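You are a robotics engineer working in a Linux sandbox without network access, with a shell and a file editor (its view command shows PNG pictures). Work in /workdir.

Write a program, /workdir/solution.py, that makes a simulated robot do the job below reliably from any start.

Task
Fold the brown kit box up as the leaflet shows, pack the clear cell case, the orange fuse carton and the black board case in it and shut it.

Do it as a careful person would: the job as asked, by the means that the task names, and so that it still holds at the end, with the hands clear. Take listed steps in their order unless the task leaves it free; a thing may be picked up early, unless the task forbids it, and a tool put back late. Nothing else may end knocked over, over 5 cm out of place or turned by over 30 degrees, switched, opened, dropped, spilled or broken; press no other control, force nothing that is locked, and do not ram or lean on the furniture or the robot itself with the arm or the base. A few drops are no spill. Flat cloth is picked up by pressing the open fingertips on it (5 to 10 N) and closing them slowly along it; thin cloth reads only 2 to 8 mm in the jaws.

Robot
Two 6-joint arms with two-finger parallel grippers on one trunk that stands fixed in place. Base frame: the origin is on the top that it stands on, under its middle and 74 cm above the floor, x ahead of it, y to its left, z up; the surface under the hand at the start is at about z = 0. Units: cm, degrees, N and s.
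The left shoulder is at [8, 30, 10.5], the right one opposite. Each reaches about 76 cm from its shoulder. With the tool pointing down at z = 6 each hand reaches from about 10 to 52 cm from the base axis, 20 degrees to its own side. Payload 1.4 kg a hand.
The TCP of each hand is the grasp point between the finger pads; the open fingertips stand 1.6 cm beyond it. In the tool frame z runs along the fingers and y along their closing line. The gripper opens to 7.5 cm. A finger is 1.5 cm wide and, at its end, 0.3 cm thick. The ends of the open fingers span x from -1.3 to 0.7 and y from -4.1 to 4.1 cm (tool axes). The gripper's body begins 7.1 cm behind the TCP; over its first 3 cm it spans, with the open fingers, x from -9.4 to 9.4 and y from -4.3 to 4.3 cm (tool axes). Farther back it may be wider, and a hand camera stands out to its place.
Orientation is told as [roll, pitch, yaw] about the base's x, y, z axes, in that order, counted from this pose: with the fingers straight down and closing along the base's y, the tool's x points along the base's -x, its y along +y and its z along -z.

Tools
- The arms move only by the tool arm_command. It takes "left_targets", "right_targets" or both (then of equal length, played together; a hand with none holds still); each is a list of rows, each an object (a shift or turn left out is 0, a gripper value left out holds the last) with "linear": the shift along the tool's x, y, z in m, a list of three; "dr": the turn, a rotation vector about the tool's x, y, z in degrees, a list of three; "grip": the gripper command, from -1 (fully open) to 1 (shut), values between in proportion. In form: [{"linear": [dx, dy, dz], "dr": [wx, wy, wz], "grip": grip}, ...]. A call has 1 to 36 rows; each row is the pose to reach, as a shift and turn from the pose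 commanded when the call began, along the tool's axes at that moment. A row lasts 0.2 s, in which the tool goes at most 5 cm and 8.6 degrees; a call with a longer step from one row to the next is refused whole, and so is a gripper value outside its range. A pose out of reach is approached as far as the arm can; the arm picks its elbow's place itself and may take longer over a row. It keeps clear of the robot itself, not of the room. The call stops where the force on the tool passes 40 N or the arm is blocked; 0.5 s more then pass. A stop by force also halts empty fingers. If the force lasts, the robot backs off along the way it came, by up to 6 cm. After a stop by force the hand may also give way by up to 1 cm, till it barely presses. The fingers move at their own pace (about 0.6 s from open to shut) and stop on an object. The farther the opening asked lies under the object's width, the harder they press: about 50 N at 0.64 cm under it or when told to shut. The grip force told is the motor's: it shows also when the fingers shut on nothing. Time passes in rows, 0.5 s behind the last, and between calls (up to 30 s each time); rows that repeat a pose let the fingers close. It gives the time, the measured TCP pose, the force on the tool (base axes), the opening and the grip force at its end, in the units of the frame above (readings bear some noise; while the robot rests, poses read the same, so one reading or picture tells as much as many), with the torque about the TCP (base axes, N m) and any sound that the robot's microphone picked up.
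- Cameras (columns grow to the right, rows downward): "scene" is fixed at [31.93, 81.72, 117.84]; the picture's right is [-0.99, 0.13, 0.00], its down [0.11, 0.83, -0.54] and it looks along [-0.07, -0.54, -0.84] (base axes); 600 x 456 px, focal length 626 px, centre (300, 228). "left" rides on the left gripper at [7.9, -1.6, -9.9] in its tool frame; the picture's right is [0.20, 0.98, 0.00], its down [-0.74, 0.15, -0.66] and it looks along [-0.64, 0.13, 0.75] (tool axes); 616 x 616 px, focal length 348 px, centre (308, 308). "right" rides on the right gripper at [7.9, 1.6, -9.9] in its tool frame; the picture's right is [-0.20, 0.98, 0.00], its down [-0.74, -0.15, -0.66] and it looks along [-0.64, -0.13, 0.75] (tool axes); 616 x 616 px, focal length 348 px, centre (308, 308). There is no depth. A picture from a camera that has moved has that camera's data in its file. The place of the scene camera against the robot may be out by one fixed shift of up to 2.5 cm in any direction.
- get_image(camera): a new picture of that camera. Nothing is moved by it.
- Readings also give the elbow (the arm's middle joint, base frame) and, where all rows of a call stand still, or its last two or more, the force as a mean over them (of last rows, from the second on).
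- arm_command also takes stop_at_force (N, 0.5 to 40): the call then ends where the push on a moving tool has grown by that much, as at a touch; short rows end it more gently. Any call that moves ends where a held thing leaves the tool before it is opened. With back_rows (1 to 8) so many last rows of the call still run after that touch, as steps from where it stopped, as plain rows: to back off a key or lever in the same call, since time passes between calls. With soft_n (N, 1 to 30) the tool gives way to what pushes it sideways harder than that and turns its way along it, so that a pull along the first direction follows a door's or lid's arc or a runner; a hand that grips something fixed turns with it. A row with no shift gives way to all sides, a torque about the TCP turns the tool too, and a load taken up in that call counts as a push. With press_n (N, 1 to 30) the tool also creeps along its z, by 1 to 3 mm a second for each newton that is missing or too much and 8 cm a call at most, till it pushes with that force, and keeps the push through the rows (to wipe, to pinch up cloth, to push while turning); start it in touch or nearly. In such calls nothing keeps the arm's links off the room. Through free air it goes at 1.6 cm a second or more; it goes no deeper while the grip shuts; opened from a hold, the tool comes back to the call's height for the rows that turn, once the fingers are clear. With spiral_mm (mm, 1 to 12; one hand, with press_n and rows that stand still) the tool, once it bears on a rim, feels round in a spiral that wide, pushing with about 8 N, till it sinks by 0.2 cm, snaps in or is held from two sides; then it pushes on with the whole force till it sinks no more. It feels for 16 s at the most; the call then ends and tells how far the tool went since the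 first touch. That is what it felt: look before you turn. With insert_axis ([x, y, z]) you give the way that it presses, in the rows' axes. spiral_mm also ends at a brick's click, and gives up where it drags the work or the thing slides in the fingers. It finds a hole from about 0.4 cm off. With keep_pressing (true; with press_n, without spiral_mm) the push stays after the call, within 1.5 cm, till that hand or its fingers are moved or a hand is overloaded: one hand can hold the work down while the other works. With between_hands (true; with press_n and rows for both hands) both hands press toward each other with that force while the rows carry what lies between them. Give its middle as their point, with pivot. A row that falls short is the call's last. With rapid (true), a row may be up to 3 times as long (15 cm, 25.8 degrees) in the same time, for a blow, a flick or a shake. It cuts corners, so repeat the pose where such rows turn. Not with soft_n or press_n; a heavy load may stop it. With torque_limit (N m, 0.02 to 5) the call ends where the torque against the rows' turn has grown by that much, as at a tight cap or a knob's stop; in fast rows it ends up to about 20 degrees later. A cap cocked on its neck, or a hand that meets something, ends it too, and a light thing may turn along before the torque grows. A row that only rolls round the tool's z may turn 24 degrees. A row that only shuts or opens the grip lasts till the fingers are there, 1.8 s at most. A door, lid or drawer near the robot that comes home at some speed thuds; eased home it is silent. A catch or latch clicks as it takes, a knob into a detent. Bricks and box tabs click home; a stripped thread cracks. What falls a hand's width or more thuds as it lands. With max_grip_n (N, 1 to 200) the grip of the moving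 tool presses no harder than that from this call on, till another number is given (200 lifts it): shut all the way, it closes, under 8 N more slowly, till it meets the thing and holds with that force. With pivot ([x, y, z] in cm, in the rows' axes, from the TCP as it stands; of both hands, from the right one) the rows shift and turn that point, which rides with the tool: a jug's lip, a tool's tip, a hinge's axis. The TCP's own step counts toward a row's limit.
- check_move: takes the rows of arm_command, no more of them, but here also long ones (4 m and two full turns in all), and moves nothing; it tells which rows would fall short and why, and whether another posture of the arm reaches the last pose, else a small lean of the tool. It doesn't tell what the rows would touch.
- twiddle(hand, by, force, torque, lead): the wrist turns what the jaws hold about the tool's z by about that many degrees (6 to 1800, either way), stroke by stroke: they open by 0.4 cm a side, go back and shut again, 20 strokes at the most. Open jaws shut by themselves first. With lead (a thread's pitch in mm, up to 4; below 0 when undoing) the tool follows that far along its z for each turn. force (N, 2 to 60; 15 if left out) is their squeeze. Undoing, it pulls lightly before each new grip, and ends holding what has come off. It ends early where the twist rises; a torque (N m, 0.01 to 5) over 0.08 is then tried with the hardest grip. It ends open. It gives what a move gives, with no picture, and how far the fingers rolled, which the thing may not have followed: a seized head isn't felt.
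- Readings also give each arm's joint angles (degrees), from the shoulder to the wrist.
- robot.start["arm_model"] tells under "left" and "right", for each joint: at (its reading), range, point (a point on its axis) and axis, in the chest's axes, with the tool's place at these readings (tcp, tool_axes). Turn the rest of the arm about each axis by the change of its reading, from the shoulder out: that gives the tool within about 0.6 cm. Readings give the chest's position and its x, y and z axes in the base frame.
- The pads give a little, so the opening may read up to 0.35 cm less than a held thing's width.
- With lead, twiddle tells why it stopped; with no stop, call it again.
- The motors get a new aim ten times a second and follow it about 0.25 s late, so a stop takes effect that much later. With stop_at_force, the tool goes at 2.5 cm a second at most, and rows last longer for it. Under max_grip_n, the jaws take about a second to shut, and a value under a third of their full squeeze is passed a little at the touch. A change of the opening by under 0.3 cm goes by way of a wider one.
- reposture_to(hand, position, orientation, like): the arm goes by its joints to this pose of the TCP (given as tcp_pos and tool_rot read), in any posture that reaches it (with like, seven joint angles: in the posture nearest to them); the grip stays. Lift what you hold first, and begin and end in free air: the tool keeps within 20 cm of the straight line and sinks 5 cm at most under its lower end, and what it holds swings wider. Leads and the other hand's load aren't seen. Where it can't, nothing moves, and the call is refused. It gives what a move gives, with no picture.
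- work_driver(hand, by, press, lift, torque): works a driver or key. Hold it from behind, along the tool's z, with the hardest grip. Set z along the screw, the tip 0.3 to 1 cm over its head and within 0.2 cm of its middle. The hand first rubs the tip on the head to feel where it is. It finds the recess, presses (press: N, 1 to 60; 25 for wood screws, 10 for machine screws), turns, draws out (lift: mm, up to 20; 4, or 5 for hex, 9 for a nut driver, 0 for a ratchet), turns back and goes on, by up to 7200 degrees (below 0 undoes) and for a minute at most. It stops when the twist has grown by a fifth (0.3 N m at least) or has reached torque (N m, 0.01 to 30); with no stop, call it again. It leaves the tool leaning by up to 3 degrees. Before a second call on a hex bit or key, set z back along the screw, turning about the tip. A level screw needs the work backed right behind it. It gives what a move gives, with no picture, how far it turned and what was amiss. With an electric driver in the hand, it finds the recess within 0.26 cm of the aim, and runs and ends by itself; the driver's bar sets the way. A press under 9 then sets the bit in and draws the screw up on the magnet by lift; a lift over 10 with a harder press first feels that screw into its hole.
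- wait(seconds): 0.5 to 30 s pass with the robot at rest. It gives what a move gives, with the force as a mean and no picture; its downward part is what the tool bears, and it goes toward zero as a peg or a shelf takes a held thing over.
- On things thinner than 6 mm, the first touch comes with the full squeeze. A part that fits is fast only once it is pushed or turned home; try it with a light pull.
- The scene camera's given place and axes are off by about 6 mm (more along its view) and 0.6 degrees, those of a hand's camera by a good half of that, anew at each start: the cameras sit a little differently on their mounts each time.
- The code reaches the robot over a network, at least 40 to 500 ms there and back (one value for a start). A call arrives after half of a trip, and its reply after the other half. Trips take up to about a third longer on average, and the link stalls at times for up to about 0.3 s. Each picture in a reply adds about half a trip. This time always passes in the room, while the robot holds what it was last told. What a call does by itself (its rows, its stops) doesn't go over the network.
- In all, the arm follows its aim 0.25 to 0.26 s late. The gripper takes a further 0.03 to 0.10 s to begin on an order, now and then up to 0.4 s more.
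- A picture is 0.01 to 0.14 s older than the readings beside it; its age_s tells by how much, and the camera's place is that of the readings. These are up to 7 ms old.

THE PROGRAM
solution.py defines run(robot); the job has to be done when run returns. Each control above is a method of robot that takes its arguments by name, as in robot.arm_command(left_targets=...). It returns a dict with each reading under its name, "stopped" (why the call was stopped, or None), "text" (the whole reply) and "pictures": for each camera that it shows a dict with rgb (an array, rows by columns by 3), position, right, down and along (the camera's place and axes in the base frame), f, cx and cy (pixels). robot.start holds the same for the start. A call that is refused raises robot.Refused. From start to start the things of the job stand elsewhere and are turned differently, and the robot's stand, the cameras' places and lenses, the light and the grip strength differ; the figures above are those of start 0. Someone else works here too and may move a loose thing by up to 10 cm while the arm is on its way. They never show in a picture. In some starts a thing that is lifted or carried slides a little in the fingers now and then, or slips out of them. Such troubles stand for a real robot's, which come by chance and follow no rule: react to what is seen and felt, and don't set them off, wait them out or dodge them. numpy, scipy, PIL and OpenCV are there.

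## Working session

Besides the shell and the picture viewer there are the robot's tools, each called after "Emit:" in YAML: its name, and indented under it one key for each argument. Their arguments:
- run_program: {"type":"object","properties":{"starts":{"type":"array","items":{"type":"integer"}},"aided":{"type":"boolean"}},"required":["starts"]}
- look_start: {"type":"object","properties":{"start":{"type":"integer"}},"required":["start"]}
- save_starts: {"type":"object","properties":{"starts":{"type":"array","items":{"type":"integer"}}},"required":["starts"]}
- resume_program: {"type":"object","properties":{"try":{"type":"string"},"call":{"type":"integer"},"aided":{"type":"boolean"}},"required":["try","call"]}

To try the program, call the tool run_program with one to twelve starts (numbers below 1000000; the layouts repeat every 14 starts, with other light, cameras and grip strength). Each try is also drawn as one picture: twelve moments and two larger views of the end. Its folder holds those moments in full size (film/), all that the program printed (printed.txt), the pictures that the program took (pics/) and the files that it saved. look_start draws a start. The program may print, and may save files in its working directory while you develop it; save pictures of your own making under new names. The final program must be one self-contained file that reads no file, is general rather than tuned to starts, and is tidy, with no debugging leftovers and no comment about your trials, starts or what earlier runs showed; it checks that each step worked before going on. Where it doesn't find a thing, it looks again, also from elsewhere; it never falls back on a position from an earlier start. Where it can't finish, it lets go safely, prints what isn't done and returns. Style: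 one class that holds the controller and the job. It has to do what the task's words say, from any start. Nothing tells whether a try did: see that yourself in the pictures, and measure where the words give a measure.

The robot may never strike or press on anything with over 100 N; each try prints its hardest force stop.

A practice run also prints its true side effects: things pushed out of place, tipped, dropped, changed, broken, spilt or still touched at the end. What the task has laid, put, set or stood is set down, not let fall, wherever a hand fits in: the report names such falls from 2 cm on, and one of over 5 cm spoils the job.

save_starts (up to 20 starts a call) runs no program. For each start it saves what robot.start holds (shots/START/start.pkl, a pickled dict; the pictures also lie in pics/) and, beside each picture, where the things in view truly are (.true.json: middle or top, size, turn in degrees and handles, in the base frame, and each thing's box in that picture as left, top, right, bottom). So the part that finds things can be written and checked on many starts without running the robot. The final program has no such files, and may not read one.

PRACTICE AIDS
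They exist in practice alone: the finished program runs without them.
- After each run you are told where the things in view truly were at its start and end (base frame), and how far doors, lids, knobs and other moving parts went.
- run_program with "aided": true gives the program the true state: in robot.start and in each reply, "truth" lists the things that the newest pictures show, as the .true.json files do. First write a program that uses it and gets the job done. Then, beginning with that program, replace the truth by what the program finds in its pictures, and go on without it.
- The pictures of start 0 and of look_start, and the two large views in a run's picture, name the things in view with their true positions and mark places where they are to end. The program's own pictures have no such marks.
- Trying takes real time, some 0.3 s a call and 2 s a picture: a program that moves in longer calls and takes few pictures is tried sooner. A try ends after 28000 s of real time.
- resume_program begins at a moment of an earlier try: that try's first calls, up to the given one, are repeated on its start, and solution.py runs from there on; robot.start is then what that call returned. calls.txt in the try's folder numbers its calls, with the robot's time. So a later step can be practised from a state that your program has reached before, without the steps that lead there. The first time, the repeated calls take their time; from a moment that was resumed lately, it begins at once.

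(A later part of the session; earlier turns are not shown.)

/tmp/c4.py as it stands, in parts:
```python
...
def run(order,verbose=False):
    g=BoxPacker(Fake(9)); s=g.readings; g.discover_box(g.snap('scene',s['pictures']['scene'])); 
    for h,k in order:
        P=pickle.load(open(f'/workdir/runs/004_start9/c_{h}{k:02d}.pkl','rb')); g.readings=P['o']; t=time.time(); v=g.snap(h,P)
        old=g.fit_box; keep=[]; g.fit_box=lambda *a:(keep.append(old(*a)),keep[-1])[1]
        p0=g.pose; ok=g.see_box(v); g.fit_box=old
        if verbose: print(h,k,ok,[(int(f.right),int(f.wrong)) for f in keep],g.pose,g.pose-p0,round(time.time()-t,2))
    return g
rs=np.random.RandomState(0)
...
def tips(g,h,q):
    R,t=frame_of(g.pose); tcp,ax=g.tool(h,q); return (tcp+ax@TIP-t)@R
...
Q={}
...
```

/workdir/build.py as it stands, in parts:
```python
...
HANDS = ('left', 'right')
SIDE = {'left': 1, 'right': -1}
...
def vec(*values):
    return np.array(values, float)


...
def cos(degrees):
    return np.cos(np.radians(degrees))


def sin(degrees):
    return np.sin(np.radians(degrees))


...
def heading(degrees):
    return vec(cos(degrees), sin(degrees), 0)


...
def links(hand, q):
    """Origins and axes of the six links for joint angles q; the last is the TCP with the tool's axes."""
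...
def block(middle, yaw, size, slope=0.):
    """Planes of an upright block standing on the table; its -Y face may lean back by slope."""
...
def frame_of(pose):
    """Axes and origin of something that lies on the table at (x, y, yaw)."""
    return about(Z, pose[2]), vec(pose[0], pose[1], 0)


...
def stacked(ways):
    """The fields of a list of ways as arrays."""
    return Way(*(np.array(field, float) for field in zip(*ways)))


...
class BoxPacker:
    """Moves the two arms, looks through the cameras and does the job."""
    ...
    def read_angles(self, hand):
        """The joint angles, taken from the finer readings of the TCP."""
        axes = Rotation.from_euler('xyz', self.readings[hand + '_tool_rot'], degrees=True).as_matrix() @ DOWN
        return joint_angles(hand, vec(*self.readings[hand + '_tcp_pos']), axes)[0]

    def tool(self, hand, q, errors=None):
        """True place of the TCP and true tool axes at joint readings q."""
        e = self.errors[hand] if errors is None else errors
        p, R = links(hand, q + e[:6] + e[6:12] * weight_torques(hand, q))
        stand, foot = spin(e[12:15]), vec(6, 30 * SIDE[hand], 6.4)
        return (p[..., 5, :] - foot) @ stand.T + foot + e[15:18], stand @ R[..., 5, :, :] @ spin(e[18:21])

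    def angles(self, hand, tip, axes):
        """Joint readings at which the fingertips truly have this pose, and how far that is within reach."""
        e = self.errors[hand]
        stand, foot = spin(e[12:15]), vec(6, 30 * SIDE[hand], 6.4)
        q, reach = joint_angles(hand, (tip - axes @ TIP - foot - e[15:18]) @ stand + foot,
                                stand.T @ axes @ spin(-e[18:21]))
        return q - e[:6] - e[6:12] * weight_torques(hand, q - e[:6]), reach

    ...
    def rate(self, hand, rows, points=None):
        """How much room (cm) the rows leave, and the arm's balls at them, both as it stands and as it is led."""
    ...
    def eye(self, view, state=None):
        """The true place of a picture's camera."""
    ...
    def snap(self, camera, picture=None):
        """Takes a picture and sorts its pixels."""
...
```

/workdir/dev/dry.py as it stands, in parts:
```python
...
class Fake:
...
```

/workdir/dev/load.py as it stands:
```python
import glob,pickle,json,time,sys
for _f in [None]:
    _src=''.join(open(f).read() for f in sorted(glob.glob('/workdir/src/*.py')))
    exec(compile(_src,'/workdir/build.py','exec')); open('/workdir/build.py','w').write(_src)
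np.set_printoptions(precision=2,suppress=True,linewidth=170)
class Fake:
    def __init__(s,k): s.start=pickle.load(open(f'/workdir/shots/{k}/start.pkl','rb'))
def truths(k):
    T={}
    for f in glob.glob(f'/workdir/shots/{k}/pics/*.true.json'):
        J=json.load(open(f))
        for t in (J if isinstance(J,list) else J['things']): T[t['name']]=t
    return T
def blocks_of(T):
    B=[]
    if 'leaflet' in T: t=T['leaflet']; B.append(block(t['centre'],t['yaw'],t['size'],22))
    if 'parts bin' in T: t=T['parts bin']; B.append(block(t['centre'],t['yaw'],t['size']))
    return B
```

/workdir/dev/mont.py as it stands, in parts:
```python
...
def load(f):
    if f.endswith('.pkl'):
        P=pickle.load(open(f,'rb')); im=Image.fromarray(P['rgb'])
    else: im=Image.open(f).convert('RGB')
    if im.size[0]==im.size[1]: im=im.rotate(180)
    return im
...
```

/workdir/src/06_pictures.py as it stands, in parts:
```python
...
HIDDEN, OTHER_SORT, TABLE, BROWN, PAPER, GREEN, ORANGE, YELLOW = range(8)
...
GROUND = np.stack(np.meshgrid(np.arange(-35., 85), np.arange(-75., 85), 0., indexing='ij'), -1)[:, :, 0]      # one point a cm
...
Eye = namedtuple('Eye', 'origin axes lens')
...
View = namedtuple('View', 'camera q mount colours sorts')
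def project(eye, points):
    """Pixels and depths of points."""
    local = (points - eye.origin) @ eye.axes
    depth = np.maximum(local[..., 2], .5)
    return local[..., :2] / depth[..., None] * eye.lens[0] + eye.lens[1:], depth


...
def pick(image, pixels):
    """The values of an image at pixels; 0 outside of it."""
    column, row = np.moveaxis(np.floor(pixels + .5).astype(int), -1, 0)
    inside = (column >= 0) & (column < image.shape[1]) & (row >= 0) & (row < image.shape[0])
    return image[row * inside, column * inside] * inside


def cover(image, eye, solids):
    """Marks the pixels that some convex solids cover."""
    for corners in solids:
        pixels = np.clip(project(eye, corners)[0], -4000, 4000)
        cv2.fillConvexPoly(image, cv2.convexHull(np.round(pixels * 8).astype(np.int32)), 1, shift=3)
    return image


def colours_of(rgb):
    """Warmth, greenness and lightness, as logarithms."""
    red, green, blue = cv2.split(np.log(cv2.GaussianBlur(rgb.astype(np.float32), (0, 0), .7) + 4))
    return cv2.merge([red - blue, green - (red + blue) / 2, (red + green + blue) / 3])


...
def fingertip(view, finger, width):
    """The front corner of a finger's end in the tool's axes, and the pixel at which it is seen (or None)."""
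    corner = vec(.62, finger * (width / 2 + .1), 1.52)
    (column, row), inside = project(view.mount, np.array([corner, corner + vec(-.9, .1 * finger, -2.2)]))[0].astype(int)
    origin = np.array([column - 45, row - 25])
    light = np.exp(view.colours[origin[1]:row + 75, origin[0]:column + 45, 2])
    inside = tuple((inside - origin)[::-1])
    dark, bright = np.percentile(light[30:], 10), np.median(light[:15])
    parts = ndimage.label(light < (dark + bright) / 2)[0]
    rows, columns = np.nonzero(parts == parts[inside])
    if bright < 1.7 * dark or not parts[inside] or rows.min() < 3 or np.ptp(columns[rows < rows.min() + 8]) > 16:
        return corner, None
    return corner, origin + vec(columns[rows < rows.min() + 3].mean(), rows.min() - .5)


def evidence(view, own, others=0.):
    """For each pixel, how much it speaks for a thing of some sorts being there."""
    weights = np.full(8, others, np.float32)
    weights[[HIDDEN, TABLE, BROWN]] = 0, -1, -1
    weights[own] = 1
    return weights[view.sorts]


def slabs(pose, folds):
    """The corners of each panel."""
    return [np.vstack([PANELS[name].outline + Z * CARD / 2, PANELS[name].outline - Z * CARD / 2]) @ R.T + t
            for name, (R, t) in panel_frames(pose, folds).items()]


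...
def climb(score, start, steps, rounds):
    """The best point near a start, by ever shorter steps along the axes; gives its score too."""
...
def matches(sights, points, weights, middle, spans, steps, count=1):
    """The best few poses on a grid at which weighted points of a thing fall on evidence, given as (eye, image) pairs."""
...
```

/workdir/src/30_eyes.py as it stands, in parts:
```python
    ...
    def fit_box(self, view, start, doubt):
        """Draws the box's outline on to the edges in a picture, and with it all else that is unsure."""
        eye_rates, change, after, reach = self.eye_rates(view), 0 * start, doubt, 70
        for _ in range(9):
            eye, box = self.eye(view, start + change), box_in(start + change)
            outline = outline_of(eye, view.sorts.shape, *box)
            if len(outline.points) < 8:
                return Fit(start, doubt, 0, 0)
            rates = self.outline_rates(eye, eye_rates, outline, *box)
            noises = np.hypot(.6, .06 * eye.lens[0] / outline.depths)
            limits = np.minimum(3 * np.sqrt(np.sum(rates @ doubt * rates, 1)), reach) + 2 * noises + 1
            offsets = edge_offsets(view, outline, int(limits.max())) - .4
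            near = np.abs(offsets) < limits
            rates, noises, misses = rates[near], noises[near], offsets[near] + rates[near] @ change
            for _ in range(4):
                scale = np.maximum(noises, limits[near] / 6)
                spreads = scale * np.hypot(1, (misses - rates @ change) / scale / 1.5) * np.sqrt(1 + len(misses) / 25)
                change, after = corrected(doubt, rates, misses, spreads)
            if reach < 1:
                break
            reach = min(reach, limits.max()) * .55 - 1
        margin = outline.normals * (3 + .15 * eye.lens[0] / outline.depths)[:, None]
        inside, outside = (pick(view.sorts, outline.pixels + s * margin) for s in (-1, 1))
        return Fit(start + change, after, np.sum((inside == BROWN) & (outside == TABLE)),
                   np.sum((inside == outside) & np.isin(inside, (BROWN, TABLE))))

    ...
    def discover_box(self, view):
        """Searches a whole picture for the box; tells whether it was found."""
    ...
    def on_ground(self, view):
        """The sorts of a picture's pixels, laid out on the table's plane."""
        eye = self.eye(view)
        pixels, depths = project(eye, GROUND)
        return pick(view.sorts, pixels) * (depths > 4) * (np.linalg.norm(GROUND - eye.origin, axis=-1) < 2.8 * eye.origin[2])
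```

```bash
cd /workdir; cat dev/t4.py | cut -c1-260; grep -l cal9 dev/*.py /tmp/*.py | head -20; ls -la dev/cal9*
```

```text
import sys; sys.path.insert(0,'/workdir/dev')
from flat import *
from scipy.optimize import least_squares
np.set_printoptions(precision=2,suppress=True,linewidth=170)
E=pickle.load(open('/workdir/dev/E9.pkl','rb')); st=pickle.load(open('/workdir/shots/9/start.pkl','rb'))
exec(open('/workdir/dev/t3.py').read().split("for h in")[0].split("start.pkl','rb'))")[1])
for h in ('left','right'):
    arm=Arm(st,h); D=[e for e in E if e['h']==h]
    Mt=np.median([e['R0'].T@(e['cam0'][0]-e['p0']) for e in D],0); MR=Rot.from_matrix([e['R0'].T@e['cam0'][1] for e in D]).mean().as_matrix()
    print(h,Mt)
    G=np.array([grav(arm,e['q']) for e in D]); Q=np.array([e['q'] for e in D]); dQ=np.sign(np.diff(np.vstack([Q[:1]*0,Q]),axis=0))
    Ls=[np.linalg.cholesky(np.linalg.inv(np.linalg.inv(e['info'])*0.6**2+np.diag([.03**2]*3+[.001**2]*3))).T for e in D]
    for name,use in (('all',[0,2,3,5]),):
        def res(x,raw=False):
            r=[];rr=[]
            for e,g,dq,L in zip(D,G,dQ,Ls):
                q=e['q']+x[:6]+x[12:18]*g*(0 in use)+x[18:24]*dq*(2 in use)
                p,R=arm.fk(q)
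                if 3 in use: R=R@Rot.from_rotvec(x[24:27],degrees=True).as_matrix()
                if 4 in use: R=Rot.from_rotvec(x[27:30],degrees=True).as_matrix()@R
                if 5 in use:
                    B=Rot.from_rotvec(x[30:33],degrees=True).as_matrix(); p=B@(p-arm.pt[0])+arm.pt[0]+x[33:36]/5; R=B@R
                c=p+R@(Mt+x[6:9]); Rc=R@Rot.from_rotvec(x[9:12],degrees=True).as_matrix()@MR
                d=np.r_[c-e['c'],Rot.from_matrix(Rc@e['R'].T).as_rotvec()]
                r.append(L@d); rr.append(np.r_[d[:3]+np.cross(d[3:],p-c),np.degrees(d[3:])])
            if raw: return np.array(rr)
            return np.r_[np.concatenate(r),x[:6]/3,x[6:9]/.3,x[9:12]/.4,x[12:]/3]
        o=least_squares(res,np.zeros(36),loss='soft_l1',max_nfev=25); x=o.x
        print(name,'cost',round(o.cost),'tcp rms',res(x,True).std(0),'\n   off',x[:6],'mount',x[6:12],'sag',x[12:18],'dir',x[18:24],'\n   tool',x[24:27],'world',x[27:30],'base',x[30:33],x[33:36]/5)
    pickle.dump(dict(x=x,Mt=Mt,MR=MR),open(f'/workdir/dev/cal9_{h}.pkl','wb'))
dev/rig2.py
dev/t4.py
dev/tail.py
dev/tail_071.py
dev/tail_ramp.py
dev/why.py
/tmp/a.py
/tmp/c2.py
/tmp/c4.py
/tmp/s.py
-rw-r--r-- 1 agent agent 649 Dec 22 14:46 dev/cal9_left.pkl
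-rw-r--r-- 1 agent agent 649 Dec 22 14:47 dev/cal9_right.pkl
```

```bash
cd /workdir; export OMP_NUM_THREADS=1; grep -hE " (hold|bite|under|pinch) " runs/0{29,51,58,64,68}_*/log.txt | cut -c1-110 | awk 'NR%2==0' | head -24; cat > /tmp/c5.py <<'E'
exec(open('/tmp/c4.py').read().split("ref=run(")[0])
ref=run([(h,k) for k in range(22) for h in HANDS])
E=pickle.load(open('/workdir/dev/E9.pkl','rb')); D=pickle.load(open('/workdir/dev/D9.pkl','rb'))
for h in HANDS:
    c=BoxPacker(Fake(9)); C=pickle.load(open(f'/workdir/dev/cal9_{h}.pkl','rb')); x=C['x']; e=c.errors[h]; e[:]=0
    e[:6]=x[:6]; e[6:12]=x[12:18]; e[12:15]=x[30:33]; e[15:18]=x[33:36]/5; e[18:21]=x[24:27]; print('mount',x[6:12],C['Mt'])
    out=[]
    for d,ee in zip(D,E):
        if d[0]!=h: continue
        P=pickle.load(open(d[-1],'rb')); ref.readings=P['o']; v=ref.snap(h,P); tcp,R=c.tool(h,v.q)
        out.append([ref.eye(v).origin[2]-ee['c'][2],(tcp+R@(C['Mt']+x[6:9]))[2]-ee['c'][2]])
    print(h,np.mean(out,0),np.std(out,0),v.mount.origin)
E
python3 /tmp/c5.py
```

```text
#10 t291 bite l [  0.1 -10.2   0.3] e[ 0.1  0.6 -0. ] F[ -3. -16.   4.] w4.6 | LS=82 LBE=-1 LFE=-1 LW=1 box[ 2
#25 t342 hold l [ 3.2 -4.2 -0. ] e[ 0.2 -0.2 -0.3] F[-1. -0. 20.] w0.0 | RS=80 RFE=-1 LS=82 LBE=-1 LFE=-1 LW=1
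#5 t338 PLAN left side 1.9 right x [-1.  0.  0.] 1 hold [ 1.  -5.5  0.3] [ 0.4  0.2 -0.9]
#26 t390 PLAN right side 1.0 left x [1. 0. 0.] 1 hold [-5.   5.5  0.3] [ 0.4 -0.2 -0.9]
#54 t455 PLAN left back ear 1.7 right x [-0.9 -0.3  0. ] 0 hold [13.  -4.   0.3] [ 0.   0.6 -0.8]
#14 t832 PLAN right wing 1.9 left x [1. 0. 0.] 1 hold [20.5  5.5  0.3] [ 0.2 -0.4 -0.9]
#20 t853 bite l [18.5 -8.5  0.1] e[ 0.   1.  -0.1] F[ -0. -19.   4.] w4.7 |  box[ 26.2  -5.6 105. ]
#42 t901 PLAN left wing 1.8 right x [-1.  0.  0.] 1 hold [16.  -7.   0.3] [-0.2  0.4 -0.9]
#48 t925 bite r [16.4  8.   0.4] e[ 0.4 -1.5  0.1] F[-10.  20.   3.] w4.7 |  box[ 26.1  -5.1 101. ]
#57 t947 bite r [16.3  7.8  0.4] e[ 0.3 -1.7  0.1] F[-8. 20.  4.] w4.7 |  box[ 26.4  -5.1 101. ]
#77 t995 hold r [12.3  4.3 -0.7] e[-0.7  0.3 -1. ] F[-4. -0. 27.] w0.0 |  box[ 26.4  -5.2 101. ]
#83 t1008 bite l [19.4 -5.4  0.7] e[-3.5 -1.4  0.4] F[17. -0. -1.] w4.6 |  box[23.8 -7.6 87. ]
#89 t1021 bite l [19.2 -5.6  0.7] e[-3.7 -1.6  0.5] F[18. -0.  0.] w4.6 |  box[23.6 -7.7 86. ]
#12 t824 pinch l [ 4.1 -9.2  1.3] e[ 0.   0.2 -0. ] F[-0.  1.  2.] w0.2 | front=89 inner=96 rim=83 LBE=93 RBE=
#35 t875 under l [15.9 11.5  0.1] e[-0.2  0.3 -0.2] F[-3.  3. -1.] w0.0 |  box[22.3  3.  45. ] tilt3 z0.4
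#73 t942 under r [ 16.3 -11.2   0.4] e[-0.1  0.1 -0.1] F[-7. -3. -0.] w0.0 |  box[18.   3.1  0. ]
#113 t1019 under l [24.6 -0.3  0.4] e[-0.1  0.1 -0.1] F[ 7. -7.  0.] w0.0 |  box[18.3 -6.  45. ]
#24 t854 PLAN left wing 1.9 left [16.1 13.5  5.4] 0 hold [16.1  0.2  0.3] [ 0.2  0.4 -0.9]
#54 t914 PLAN left wing 1.9 left [16.6 13.5  5.6] 0 hold [16.1  2.7  0.3] [ 0.2  0.4 -0.9]
#92 t988 PLAN right wing 2.0 right [ 16.6 -13.5   5.6] 0 hold [16.1  2.3  0.3] [-0.  -0.2 -1. ]
#131 t1061 PLAN flap 1.9 right [26.9 -3.   5.4] 0 hold [15.6 -3.   0.3] [ 0.4 -0.  -0.9]
#162 t1135 PLAN back 1.7 right [23.6  1.9  8.2] 0 hold [ 1.  -4.   0.3] [ 0.4 -0.  -0.9]
#224 t1333 PLAN shut 0.8 right [18.2 -2.  13.2] 1 hold [-1.   5.   2.6] [ 0.3 -0.5 -0.8]
mount [-0.1  -0.31 -0.14  0.06 -0.05  0.07] [ 7.95 -1.58 -9.88]
left [ 0.12 -0.02] [0.06 0.05] [ 7.97 -1.55 -9.85]
mount [ 0.05  0.06  0.18 -0.02  0.05 -0.03] [ 7.89  1.64 -9.98]
right [ 0.15 -0.04] [0.05 0.04] [ 7.93  1.59 -9.97]
```

```bash
cd /workdir; export OMP_NUM_THREADS=1; sed -i 's/offsets = edge_offsets(view, outline, int(limits.max())) - .4/offsets = edge_offsets(view, outline, int(limits.max())) - .2 - .04 * eye.lens[0] \/ outline.depths/' src/30_eyes.py
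cat > /tmp/c6.py <<'E'
exec(open('/workdir/dev/load.py').read())
R_=[]
for k in list(range(28))+[36,37,38,51,52,66]:
    g=BoxPacker(Fake(k)); s=g.readings
    for h in HANDS:
        P=s['pictures'][h]; q=g.read_angles(h); p,R=(x[5] for x in links(h,q))
        m=Eye(R.T@(P['position']-p),R.T@np.array([P['right'],P['down'],P['along']]).T,vec(P['f'],P['cx']-.5,P['cy']-.5))
        v=View(h,q,m,colours_of(P['rgb']),None); r=[fingertip(v,f,s[h+'_gripper_width']) for f in (1,-1)]
        if all(u is not None for c,u in r):
            d=[u-project(m,c)[0] for c,u in r]; R_.append([d[0][0]-d[1][0],(d[0][1]+d[1][1])/2,SIDE[h]*(d[0][0]+d[1][0])/2])
R_=np.array(R_); print(len(R_),R_.mean(0),np.median(R_,0),R_.std(0))
E
python3 /tmp/c6.py; sed -i 's/finger \* (width \/ 2 + .1), 1.52)/finger * (width \/ 2 + .14), 1.52)/' src/06_pictures.py;  python3 /tmp/c6.py; python3 /tmp/c4.py | tail -13
```

```text
47 [ 1.38 -0.11 -1.83] [ 1.77  0.05 -1.38] [9.54 4.55 7.62]
47 [-0.59 -0.1  -1.75] [-0.23  0.06 -1.31] [9.51 4.52 7.61]
[ 0.12 -0.44  0.37  1.23  1.42  1.36  0.    0.06 -0.05  0.72  0.38  0.    0.13 -0.95 -0.06  0.68 -0.26 -0.35 -0.18  0.55  0.22  0.28 -0.19  0.09  0.04 -0.25 -0.14]
[ 0.3  -0.15  1.16 -3.58  0.5  -1.77 -0.    0.05 -0.06  0.96  1.37 -0.    0.06 -0.8   0.19 -0.64  0.04  0.34  0.39 -0.16 -0.16 -0.03  0.08 -0.24  0.11  0.1   0.17]
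[-0.35  0.01  0.71 -0.7   1.26  1.47] [  21.29  -14.15 -130.73] [ 0.04  0.13  0.18  0.13  0.23 -0.04  0.21  0.11  0.11 -0.07  0.11  0.2   0.02 -0.03]
cal9 left 135 [ 0.   -0.07 -0.27] [0.02 0.04 0.01]
cal9 right 209 [-0.04 -0.04 -0.24] [0.07 0.04 0.02]
2 [0.35 0.36 0.1 ] [0.2  0.09 0.1 ]
2 [0.25 0.23 0.1 ] [0.29 0.18 0.07]
4 [0.08 0.19 0.14] [0.12 0.12 0.09]
4 [0.07 0.12 0.05] [0.05 0.07 0.09]
6 [0.1  0.2  0.04] [0.17 0.11 0.06]
6 [0.06 0.17 0.09] [0.22 0.04 0.08]
8 [0.06 0.18 0.04] [0.22 0.37 0.43]
8 [0.05 0.04 0.04] [0.25 0.11 0.05]
```

```bash
cd /workdir; export OMP_NUM_THREADS=1; cat > /tmp/c7.py <<'E'
exec(open('/tmp/c4.py').read().split("ref=run(")[0])
ref=run([(h,k) for k in range(22) for h in HANDS]); Q={}
for h in HANDS:
    r=stacked(W); q,_=ref.angles(h,r.tip,r.axes); Q[h]=q[ref.rate(h,r)[0]>0]
errs=[]
for rep in range(24):
    o=[(h,k) for h in HANDS for k in rs.permutation(22)[:6]]; g=run(o)
    e=np.r_[tuple(np.sqrt(((tips(g,h,Q[h])-tips(ref,h,Q[h]))**2).mean(0)) for h in HANDS)]; errs.append(e)
    if e.max()>.33: print(e); run(o,True)
print(np.mean(errs,0))
E
python3 /tmp/c7.py | tail -45
```

```text
right 7 True [(63, 0)] [  21.17  -14.27 -131.27] [-0.01  0.19  0.02] 0.08
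right 11 True [(75, 1)] [  21.35  -14.17 -131.13] [0.18 0.1  0.14] 0.08
right 2 True [(57, 0)] [  21.17  -14.13 -131.39] [-0.18  0.04 -0.26] 0.07
right 4 True [(45, 0)] [  21.18  -14.33 -131.09] [ 0.02 -0.2   0.3 ] 0.08
right 6 True [(60, 0)] [  21.34  -14.35 -130.84] [ 0.16 -0.02  0.25] 0.07
[0.04 0.04 0.07 0.21 0.33 0.48]
left 21 True [(114, 0)] [  20.71  -14.56 -131.76] [-0.09  1.58  0.14] 0.09
left 19 True [(60, 0)] [  20.51  -14.81 -131.55] [-0.18 -0.27  0.21] 0.08
left 2 True [(69, 1)] [  20.23  -14.96 -131.52] [-0.28 -0.14  0.02] 0.07
left 7 True [(87, 0)] [  20.4   -14.45 -131.38] [0.17 0.5  0.15] 0.07
left 12 True [(64, 0)] [  20.41  -14.46 -131.38] [ 0.01 -0.01  0.  ] 0.07
left 14 True [(98, 0)] [  20.3   -14.58 -131.22] [-0.12 -0.13  0.16] 0.08
right 5 True [(77, 0)] [  21.07  -14.36 -130.84] [0.77 0.22 0.38] 0.09
right 1 True [(60, 0)] [  21.42  -14.39 -130.48] [ 0.34 -0.02  0.37] 0.07
right 11 True [(77, 1)] [  21.59  -14.19 -130.34] [0.18 0.19 0.14] 0.08
right 0 True [(37, 0)] [  21.42  -14.15 -130.56] [-0.18  0.04 -0.22] 0.07
right 7 True [(67, 0)] [  21.31  -14.06 -130.62] [-0.11  0.09 -0.06] 0.08
right 12 True [(51, 0)] [  21.31  -14.09 -130.46] [ 0.   -0.04  0.16] 0.07
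[0.16 0.35 0.05 0.31 0.21 0.78]
left 16 True [(80, 0)] [  20.72  -14.65 -131.81] [-0.08  1.49  0.08] 0.09
left 12 True [(63, 0)] [  20.69  -14.43 -131.66] [-0.    0.2   0.15] 0.08
left 5 True [(50, 0)] [  20.56  -14.33 -131.6 ] [-0.13  0.09  0.06] 0.08
left 2 True [(70, 0)] [  20.48  -14.49 -131.69] [-0.09 -0.17 -0.09] 0.08
left 1 True [(102, 0)] [  20.37  -14.46 -131.57] [-0.12  0.03  0.11] 0.08
left 13 True [(78, 0)] [  20.19  -14.47 -131.68] [-0.18 -0.02 -0.12] 0.08
right 5 True [(77, 0)] [  21.03  -14.27 -131.2 ] [0.84 0.2  0.48] 0.1
right 2 True [(58, 0)] [  21.08  -14.45 -131.15] [ 0.04 -0.19  0.05] 0.07
right 8 True [(47, 0)] [  21.5   -14.51 -130.45] [ 0.42 -0.06  0.7 ] 0.1
right 13 True [(80, 0)] [  21.52  -14.41 -130.76] [ 0.06  0.   -0.02] 0.08
right 4 True [(53, 0)] [  21.52  -14.36 -130.99] [ 0.03  0.05 -0.15] 0.08
right 1 True [(62, 0)] [  21.59  -14.49 -131.  ] [ 0.08 -0.13 -0.  ] 0.08
[0.14 0.1  0.07 0.17 0.49 0.27]
left 9 True [(46, 0)] [  20.71  -14.59 -131.8 ] [-0.08  1.54  0.1 ] 0.08
left 16 True [(82, 0)] [  20.86  -14.31 -131.86] [ 0.17  0.27 -0.06] 0.08
left 8 True [(113, 1)] [  20.59  -14.52 -131.66] [-0.28 -0.21  0.2 ] 0.08
left 5 True [(52, 0)] [  20.65  -14.37 -131.67] [ 0.05  0.14 -0.  ] 0.07
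left 17 True [(74, 0)] [  20.52  -14.39 -131.69] [-0.13 -0.03 -0.03] 0.07
left 7 True [(87, 0)] [  20.47  -14.22 -131.5 ] [-0.04  0.18  0.18] 0.07
right 10 True [(58, 0)] [  21.22  -14.35 -131.15] [ 0.75 -0.14  0.35] 0.09
right 4 True [(54, 0)] [  21.38  -14.48 -131.  ] [ 0.16 -0.13  0.15] 0.08
right 14 True [(49, 0)] [  21.47  -14.41 -130.87] [0.09 0.06 0.13] 0.07
right 9 True [(70, 0)] [  21.22  -14.13 -131.1 ] [-0.26  0.29 -0.23] 0.08
right 13 True [(76, 1)] [  21.49  -14.16 -130.92] [ 0.28 -0.04  0.18] 0.08
right 18 True [(50, 1)] [  21.44  -14.26 -130.91] [-0.06 -0.1   0.01] 0.07
[0.1  0.15 0.05 0.18 0.14 0.14]
```

```bash
cd /workdir
cat > /tmp/sh.py <<'E'
import pickle,numpy as np,sys
D=pickle.load(open(sys.argv[1],'rb'))
for k,v in D.items():
    v=v[v[:,3]>(.7 if k!='shut' else .3)]; print('==',k)
    for yaw in np.unique(v[:,2]):
        w=v[v[:,2]==yaw]; w=w[np.argsort(-w[:,3])]; print(f'  {yaw:.0f}[{len(w)}]:',' '.join(f"{x:.0f},{y:.0f}{'L' if h>0 else 'R'}{r:.1f}" for x,y,_,r,h in w[:3]),end=';')
    print()
E
python3 /tmp/sh.py /tmp/scan10_a.pkl
```

```text
== left side
  -180[8]: 25,19R1.9 22,19R1.7 19,19R1.3;  -165[1]: 22,24R1.7;  -90[1]: 19,14L0.8;  -60[3]: 16,14L1.1 16,19L0.8 19,19L0.8;  -45[1]: 16,19L0.9;  90[1]: 25,14L1.1;  120[1]: 22,14R0.8;  135[3]: 22,19R1.9 19,19R1.8 22,14R1.2;  150[2]: 19,19R0.9 19,24R0.9;
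== right side
  75[1]: 19,4R1.1;  90[1]: 22,9L0.7;  105[4]: 19,9L1.0 22,9L0.9 16,9L0.8;  120[4]: 19,4L1.2 19,9L1.0 22,9L0.9;  135[5]: 19,9L1.2 22,9L1.2 16,14L1.0;  150[5]: 22,9L1.3 16,14L1.2 19,14L1.1;  165[2]: 22,14L1.1 22,19L1.0;
== front
  -120[1]: 22,-1L1.1;  -105[2]: 19,-1L1.1 19,4L1.1;  -90[1]: 25,19L0.8;  60[1]: 22,-1R1.0;
== left wing
  -120[1]: 25,24R0.7;  0[1]: 16,9L1.0;  15[1]: 16,9L2.0;  30[2]: 16,4L1.8 16,9L1.4;  45[2]: 19,-1L1.9 19,4L1.3;  75[1]: 16,-6L0.8;  150[1]: 34,9R1.3;
== right wing
  -120[2]: 25,19L1.3 25,24L0.7;  -105[3]: 25,24L1.3 22,24L1.0 28,24L1.0;  -90[1]: 28,24R0.7;  -75[2]: 25,24R2.0 19,14R1.0;  -60[2]: 22,19R2.0 16,14L1.0;  -45[2]: 16,14R2.0 19,19R2.0;  -30[1]: 16,14R2.0;  150[1]: 34,9L1.4;
== flap
  -135[1]: 31,14R1.9;  -120[7]: 25,19R1.9 28,24R1.9 28,19R1.9;  -105[10]: 22,14R1.9 22,19R1.9 22,24R1.9;  -90[5]: 25,24R1.9 22,24R1.9 22,19R1.6;  -75[1]: 19,14R1.0;  60[2]: 19,4L1.0 16,-6L1.0;  75[5]: 16,-6L1.8 19,4L1.3 19,-1L1.3;  90[3]: 22,-1L1.4 25,4L1.0 22,4L1.0;
== back
  -165[2]: 28,14L1.1 31,14L0.7;  -150[2]: 31,14R1.2 31,19R1.2;  -135[5]: 28,9R1.5 28,19R1.4 28,24R1.4;  -120[4]: 25,9R1.5 25,14R1.5 25,19R1.3;  -105[5]: 28,14R1.5 22,9R1.4 28,19R1.3;  -90[10]: 28,19R1.5 25,14R1.3 22,14R1.3;  -75[4]: 28,24R1.4 25,19R1.3 19,14R1.0;  -60[2]: 25,24R1.1 16,14R0.8;  45[4]: 16,4L1.3 19,14L1.3 16,9L1.3;  60[11]: 22,-1L1.3 16,9L1.3 19,14L1.3;  75[11]: 25,4L1.3 19,14L1.3 25,9L1.3;  90[11]: 28,24L1.3 25,24L1.3 28,19L1.3;  105[3]: 25,24L1.3 28,19L1.3 28,24L1.3;
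== shut
  -180[3]: 25,9R0.7 28,9R0.7 25,4L0.3;  -165[1]: 25,9L0.3;  -75[2]: 19,9L0.9 25,14L0.7;  -60[2]: 19,14L0.9 22,14L0.9;  -45[4]: 22,19L0.8 16,9L0.7 19,4L0.5;  -30[2]: 19,9L0.6 22,9L0.4;  -15[5]: 19,9R0.7 19,14R0.7 22,9R0.7;  0[3]: 22,9R0.7 22,19R0.7 22,14R0.7;  15[5]: 19,4R0.9 16,9R0.7 19,9R0.7;  30[4]: 16,4R0.7 16,9R0.7 22,-1L0.4;  45[1]: 16,9R0.8;
== left back ear
  60[2]: 19,-1R0.8 16,-6R0.7;  135[1]: 25,14R1.2;
== left front ear
  -180[2]: 25,19R2.0 25,24R1.7;  -60[1]: 16,14L1.2;  90[4]: 28,19L1.9 31,24L1.7 28,24L1.4;  105[6]: 28,19L1.8 25,14L1.7 25,19L1.5;  120[3]: 25,14L1.7 22,9L1.7 28,19L1.2;  135[1]: 19,14L1.5;  165[3]: 22,14R2.0 22,19R1.9 22,24R1.8;
== right back ear
  -105[2]: 28,19L2.0 25,19L0.9;  -90[1]: 28,24L2.0;  -75[1]: 25,24L2.0;  120[1]: 16,14L1.2;  135[1]: 25,19L2.0;
== right front ear
  -180[2]: 25,19L1.7 25,24L1.7;  -120[2]: 25,24L1.8 19,-6R0.7;  105[2]: 16,4L1.1 16,9L1.0;  120[1]: 16,9L1.4;  165[1]: 22,24L1.8;
```

```bash
cd /workdir; export OMP_NUM_THREADS=1; cat >> src/06_pictures.py <<'E'


# ---------------------------------------------------------------- the leaflet
LEAFLET, LEAFLET_SLOPE = vec(42, 19.3, 26.5), 22.


def leaflet_marks():
    """Points on the leaflet's face (weight 1) and on the table round its foot (-1), from the middle of that foot."""
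    def face(x, up):
        return x, up * sin(LEAFLET_SLOPE), up * cos(LEAFLET_SLOPE)

    across = np.linspace(-20.2, 20.2, 21)
    inside = [face(x, up) for x in across for up in (.8, 2.5, 6, 12, 20, 27)]
    inside += [face(x, up) for x in (-20.2, -19, 19, 20.2) for up in np.arange(1.5, 14, 1.5)]
    outside = [(x, -gap, 0) for x in across for gap in (.8, 2.2)]
    outside += [face(x, up) for x in (-23.2, -21.8, 21.8, 23.2) for up in np.arange(0, 9, .8)]
    return np.array(inside + outside), np.r_[np.ones(len(inside)), -np.ones(len(outside))]
E
cat >> src/30_eyes.py <<'E'
    # ------------------------------------------------------------ the table and what stands on it
    def remember(self, view):
        """Keeps a picture for the map of the table, with the box's card counted as table."""
        near = cv2.dilate(cover(np.zeros_like(view.sorts), self.eye(view), slabs(self.pose, self.folds)), np.ones((21, 21)))
        self.views.append(view._replace(colours=None, sorts=np.where(near & (view.sorts == BROWN), TABLE, view.sorts)))

    def find_leaflet(self):
        """The pose of the leaflet's foot, or None."""
        points, weights = leaflet_marks()
        sights = [(self.eye(view), evidence(view, [PAPER, BROWN]) + (view.sorts == BROWN)) for view in self.views]

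        def score(pose):
            R, t = frame_of(pose)
            return sum(pick(image, project(eye, points @ R.T + t)[0]) @ weights for eye, image in sights)

        poses = matches(sights, points[::3], weights[::3], (46, 0, -90), (20, 40, 64), (2, 2.5, 8), 4)
        points_, pose = max((climb(score, pose, vec(1.5, 1.5, 4), 4) for pose in poses), key=lambda found: found[0])
        return pose if points_ > 60 else None

    def map_table(self):
        """Finds the table's edges, the leaflet, the wall behind it and whatever else stands along that wall."""
        seen = np.array([self.on_ground(view) for view in self.views])
        free = ndimage.binary_opening((seen == TABLE).any(0), iterations=2)
        parts = ndimage.label(ndimage.binary_dilation(free, iterations=3))[0]
        free &= parts == np.bincount(parts[free]).argmax()
        hull = cv2.convexHull(cv2.findNonZero(free.astype(np.uint8)))
        inside = cv2.fillConvexPoly(np.zeros(free.shape, np.uint8), hull, 1)
        self.table = ndimage.distance_transform_edt(inside) - ndimage.distance_transform_edt(1 - inside)
        self.blocks, pose = [], self.find_leaflet()
        if pose is None:
            return False
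        cells, foot = GROUND[free], frame_of(pose)[1]
        yaw = min(pose[2] + np.arange(-14, 15), key=lambda a: np.percentile((cells - foot) @ heading(a + 90), 99.8))
        along, back = heading(yaw), heading(yaw + 90)
        self.blocks = [block(foot + heading(pose[2] + 90) * LEAFLET[1] / 2, pose[2], LEAFLET, LEAFLET_SLOPE),
                       block(foot + back * (LEAFLET[1] + 49), yaw, (300, 100, 100))]
        spots = np.arange(-60., 61)
        taken = np.mean([~self.cell(free, foot + spots[:, None] * along + depth * back) for depth in range(2, 9)], 0) > .6
        for run in ndimage.find_objects(ndimage.label(ndimage.binary_opening(taken & (np.abs(spots) > 24), iterations=3))[0]):
            self.blocks.append(block(foot + spots[run].mean() * along + 8 * back, yaw, (np.ptp(spots[run]) + 2, 22, 13)))
        return True

    @staticmethod
    def cell(grid, points):
        """The values of a map of the table at some points."""
        return pick(grid, (points - GROUND[0, 0])[..., 1::-1])

E
cat > /tmp/c8.py <<'E'
exec(open('/workdir/dev/load.py').read())
ims=[]; L={}
for k in list(range(28))+[36,37,38,51,52,66]:
    g=BoxPacker(Fake(k)); s=g.readings; T=truths(k%14); t0=time.time()
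    V={c:g.snap(c,s['pictures'][c]) for c in ('scene','left','right')}
    g.discover_box(V['scene']); b=T['brown kit box']; d=vec(*b['centre'][:2],0)-g.pose*vec(1,1,0); g.errors['scene'][3:]+=d; g.pose=g.pose+d
    g.remember(V['scene']); p=g.find_leaflet(); g.map_table(); t=T.get('leaflet') or truths(k).get('leaflet')
    c=None if p is None else p+9.65*heading(p[2]+90); L.setdefault(k%14,[]).append(c)
    print(k,c,c-vec(*t['centre'][:2],t['yaw']) if t and c is not None else '',len(g.blocks),round(time.time()-t0,1))
    if k<14 or k in (16,19,23,25):
        im=np.zeros(GROUND.shape,np.uint8); im[g.table>0]=80; im[g.on_ground(g.views[0])==TABLE]+=np.uint8([120,40,0])
        for i,(n,o) in enumerate(g.blocks): im[((GROUND+Z*.5)@n.T-o).max(-1)<0,2 if i!=1 else 1]=255 if i!=1 else 150
        for p in ((0,0),(6,30),(6,-30)): cv2.circle(im,(p[1]+75,p[0]+35),4,(255,255,255),-1)
        ims.append(cv2.resize(im[::-1,::-1],None,fx=1.8,fy=1.8,interpolation=cv2.INTER_NEAREST))
cv2.imwrite('/tmp/c1.png',np.vstack([np.hstack(ims[i:i+6]) for i in (0,6,12)])); pickle.dump(L,open('/workdir/dev/leaflets.pkl','wb'))
E
python3 /tmp/c8.py
```

```text
0 [ 41.46 -24.03 -74.  ] [ -7.84 -18.73  62.  ] 4 0.5
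1 [  62.14    8.98 -130.  ]  3 0.5
2 [  56.39    3.96 -138.5 ] [ 0.49 -0.24  0.5 ] 4 0.5
3 [  49.81   -2.05 -126.  ] [ 0.41 -0.25 -1.  ] 3 0.5
4 [  58.02    9.9  -138.5 ]  4 0.5
5 [  61.36    9.29 -132.  ] [ 0.36 -0.31  1.  ] 3 0.5
6 [  53.5    -4.14 -133.5 ] [ 0.4  -0.14 -0.5 ] 3 0.5
7 [ 67.25   4.24 -73.5 ]  3 0.5
8 [  64.1    9.6 -145. ]  4 0.5
9 [ 55.   -16.08 -86.  ] [ 0.3  -0.48 -1.  ] 4 0.5
10 [ 54.72 -17.99 -84.  ] [ 0.92 -0.59 -1.  ] 4 0.5
11 [  50.31    0.89 -126.  ] [-0.39 -0.21  0.  ] 4 0.5
12 [  54.05    7.38 -144.  ] [-0.65 -1.42 -2.  ] 4 0.5
13 [  57.94    5.27 -142.  ] [ 0.54 -0.23 -1.  ] 3 0.5
14 [  49.32   -5.89 -135.  ] [ 0.02 -0.59  1.  ] 4 0.5
15 [  61.77    8.8  -130.  ]  3 0.5
16 [  55.33    2.83 -138.  ] [-0.57 -1.37  1.  ] 4 0.5
17 [  50.     -1.58 -124.  ] [0.6  0.22 1.  ] 3 0.5
18 [  58.08   10.33 -138.  ]  4 0.5
19 [  61.28    9.23 -131.  ] [ 0.28 -0.37  2.  ] 4 0.5
20 [  53.8    -3.64 -132.5 ] [0.7  0.36 0.5 ] 3 0.5
21 [ 71.5    6.26 -51.  ]  3 0.5
22 [  60.65    7.   -146.  ]  4 0.4
23 [ 55.25 -15.89 -86.  ] [ 0.55 -0.29 -1.  ] 3 0.5
24 [ 54.34 -17.53 -83.5 ] [ 0.54 -0.13 -0.5 ] 4 0.5
25 [  50.92    1.52 -125.5 ] [0.22 0.42 0.5 ] 3 0.5
26 [  65.28   11.53 -106.  ] [10.58  2.73 36.  ] 5 0.4
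27 [  57.94    5.65 -142.  ] [ 0.54  0.15 -1.  ] 3 0.5
36 [  64.46    9.5  -146.  ]  4 0.4
37 [ 55.56 -14.16 -82.  ] [0.86 1.44 3.  ] 4 0.5
38 [ 53.58 -16.89 -83.  ] [-0.22  0.51  0.  ] 4 0.4
51 [ 54.88 -15.83 -86.  ] [ 0.18 -0.23 -1.  ] 4 0.5
52 [ 53.97 -17.43 -84.  ] [ 0.17 -0.03 -1.  ] 4 0.5
66 [ 54.4  -18.41 -83.5 ] [ 0.6  -1.01 -0.5 ] 4 0.5
```

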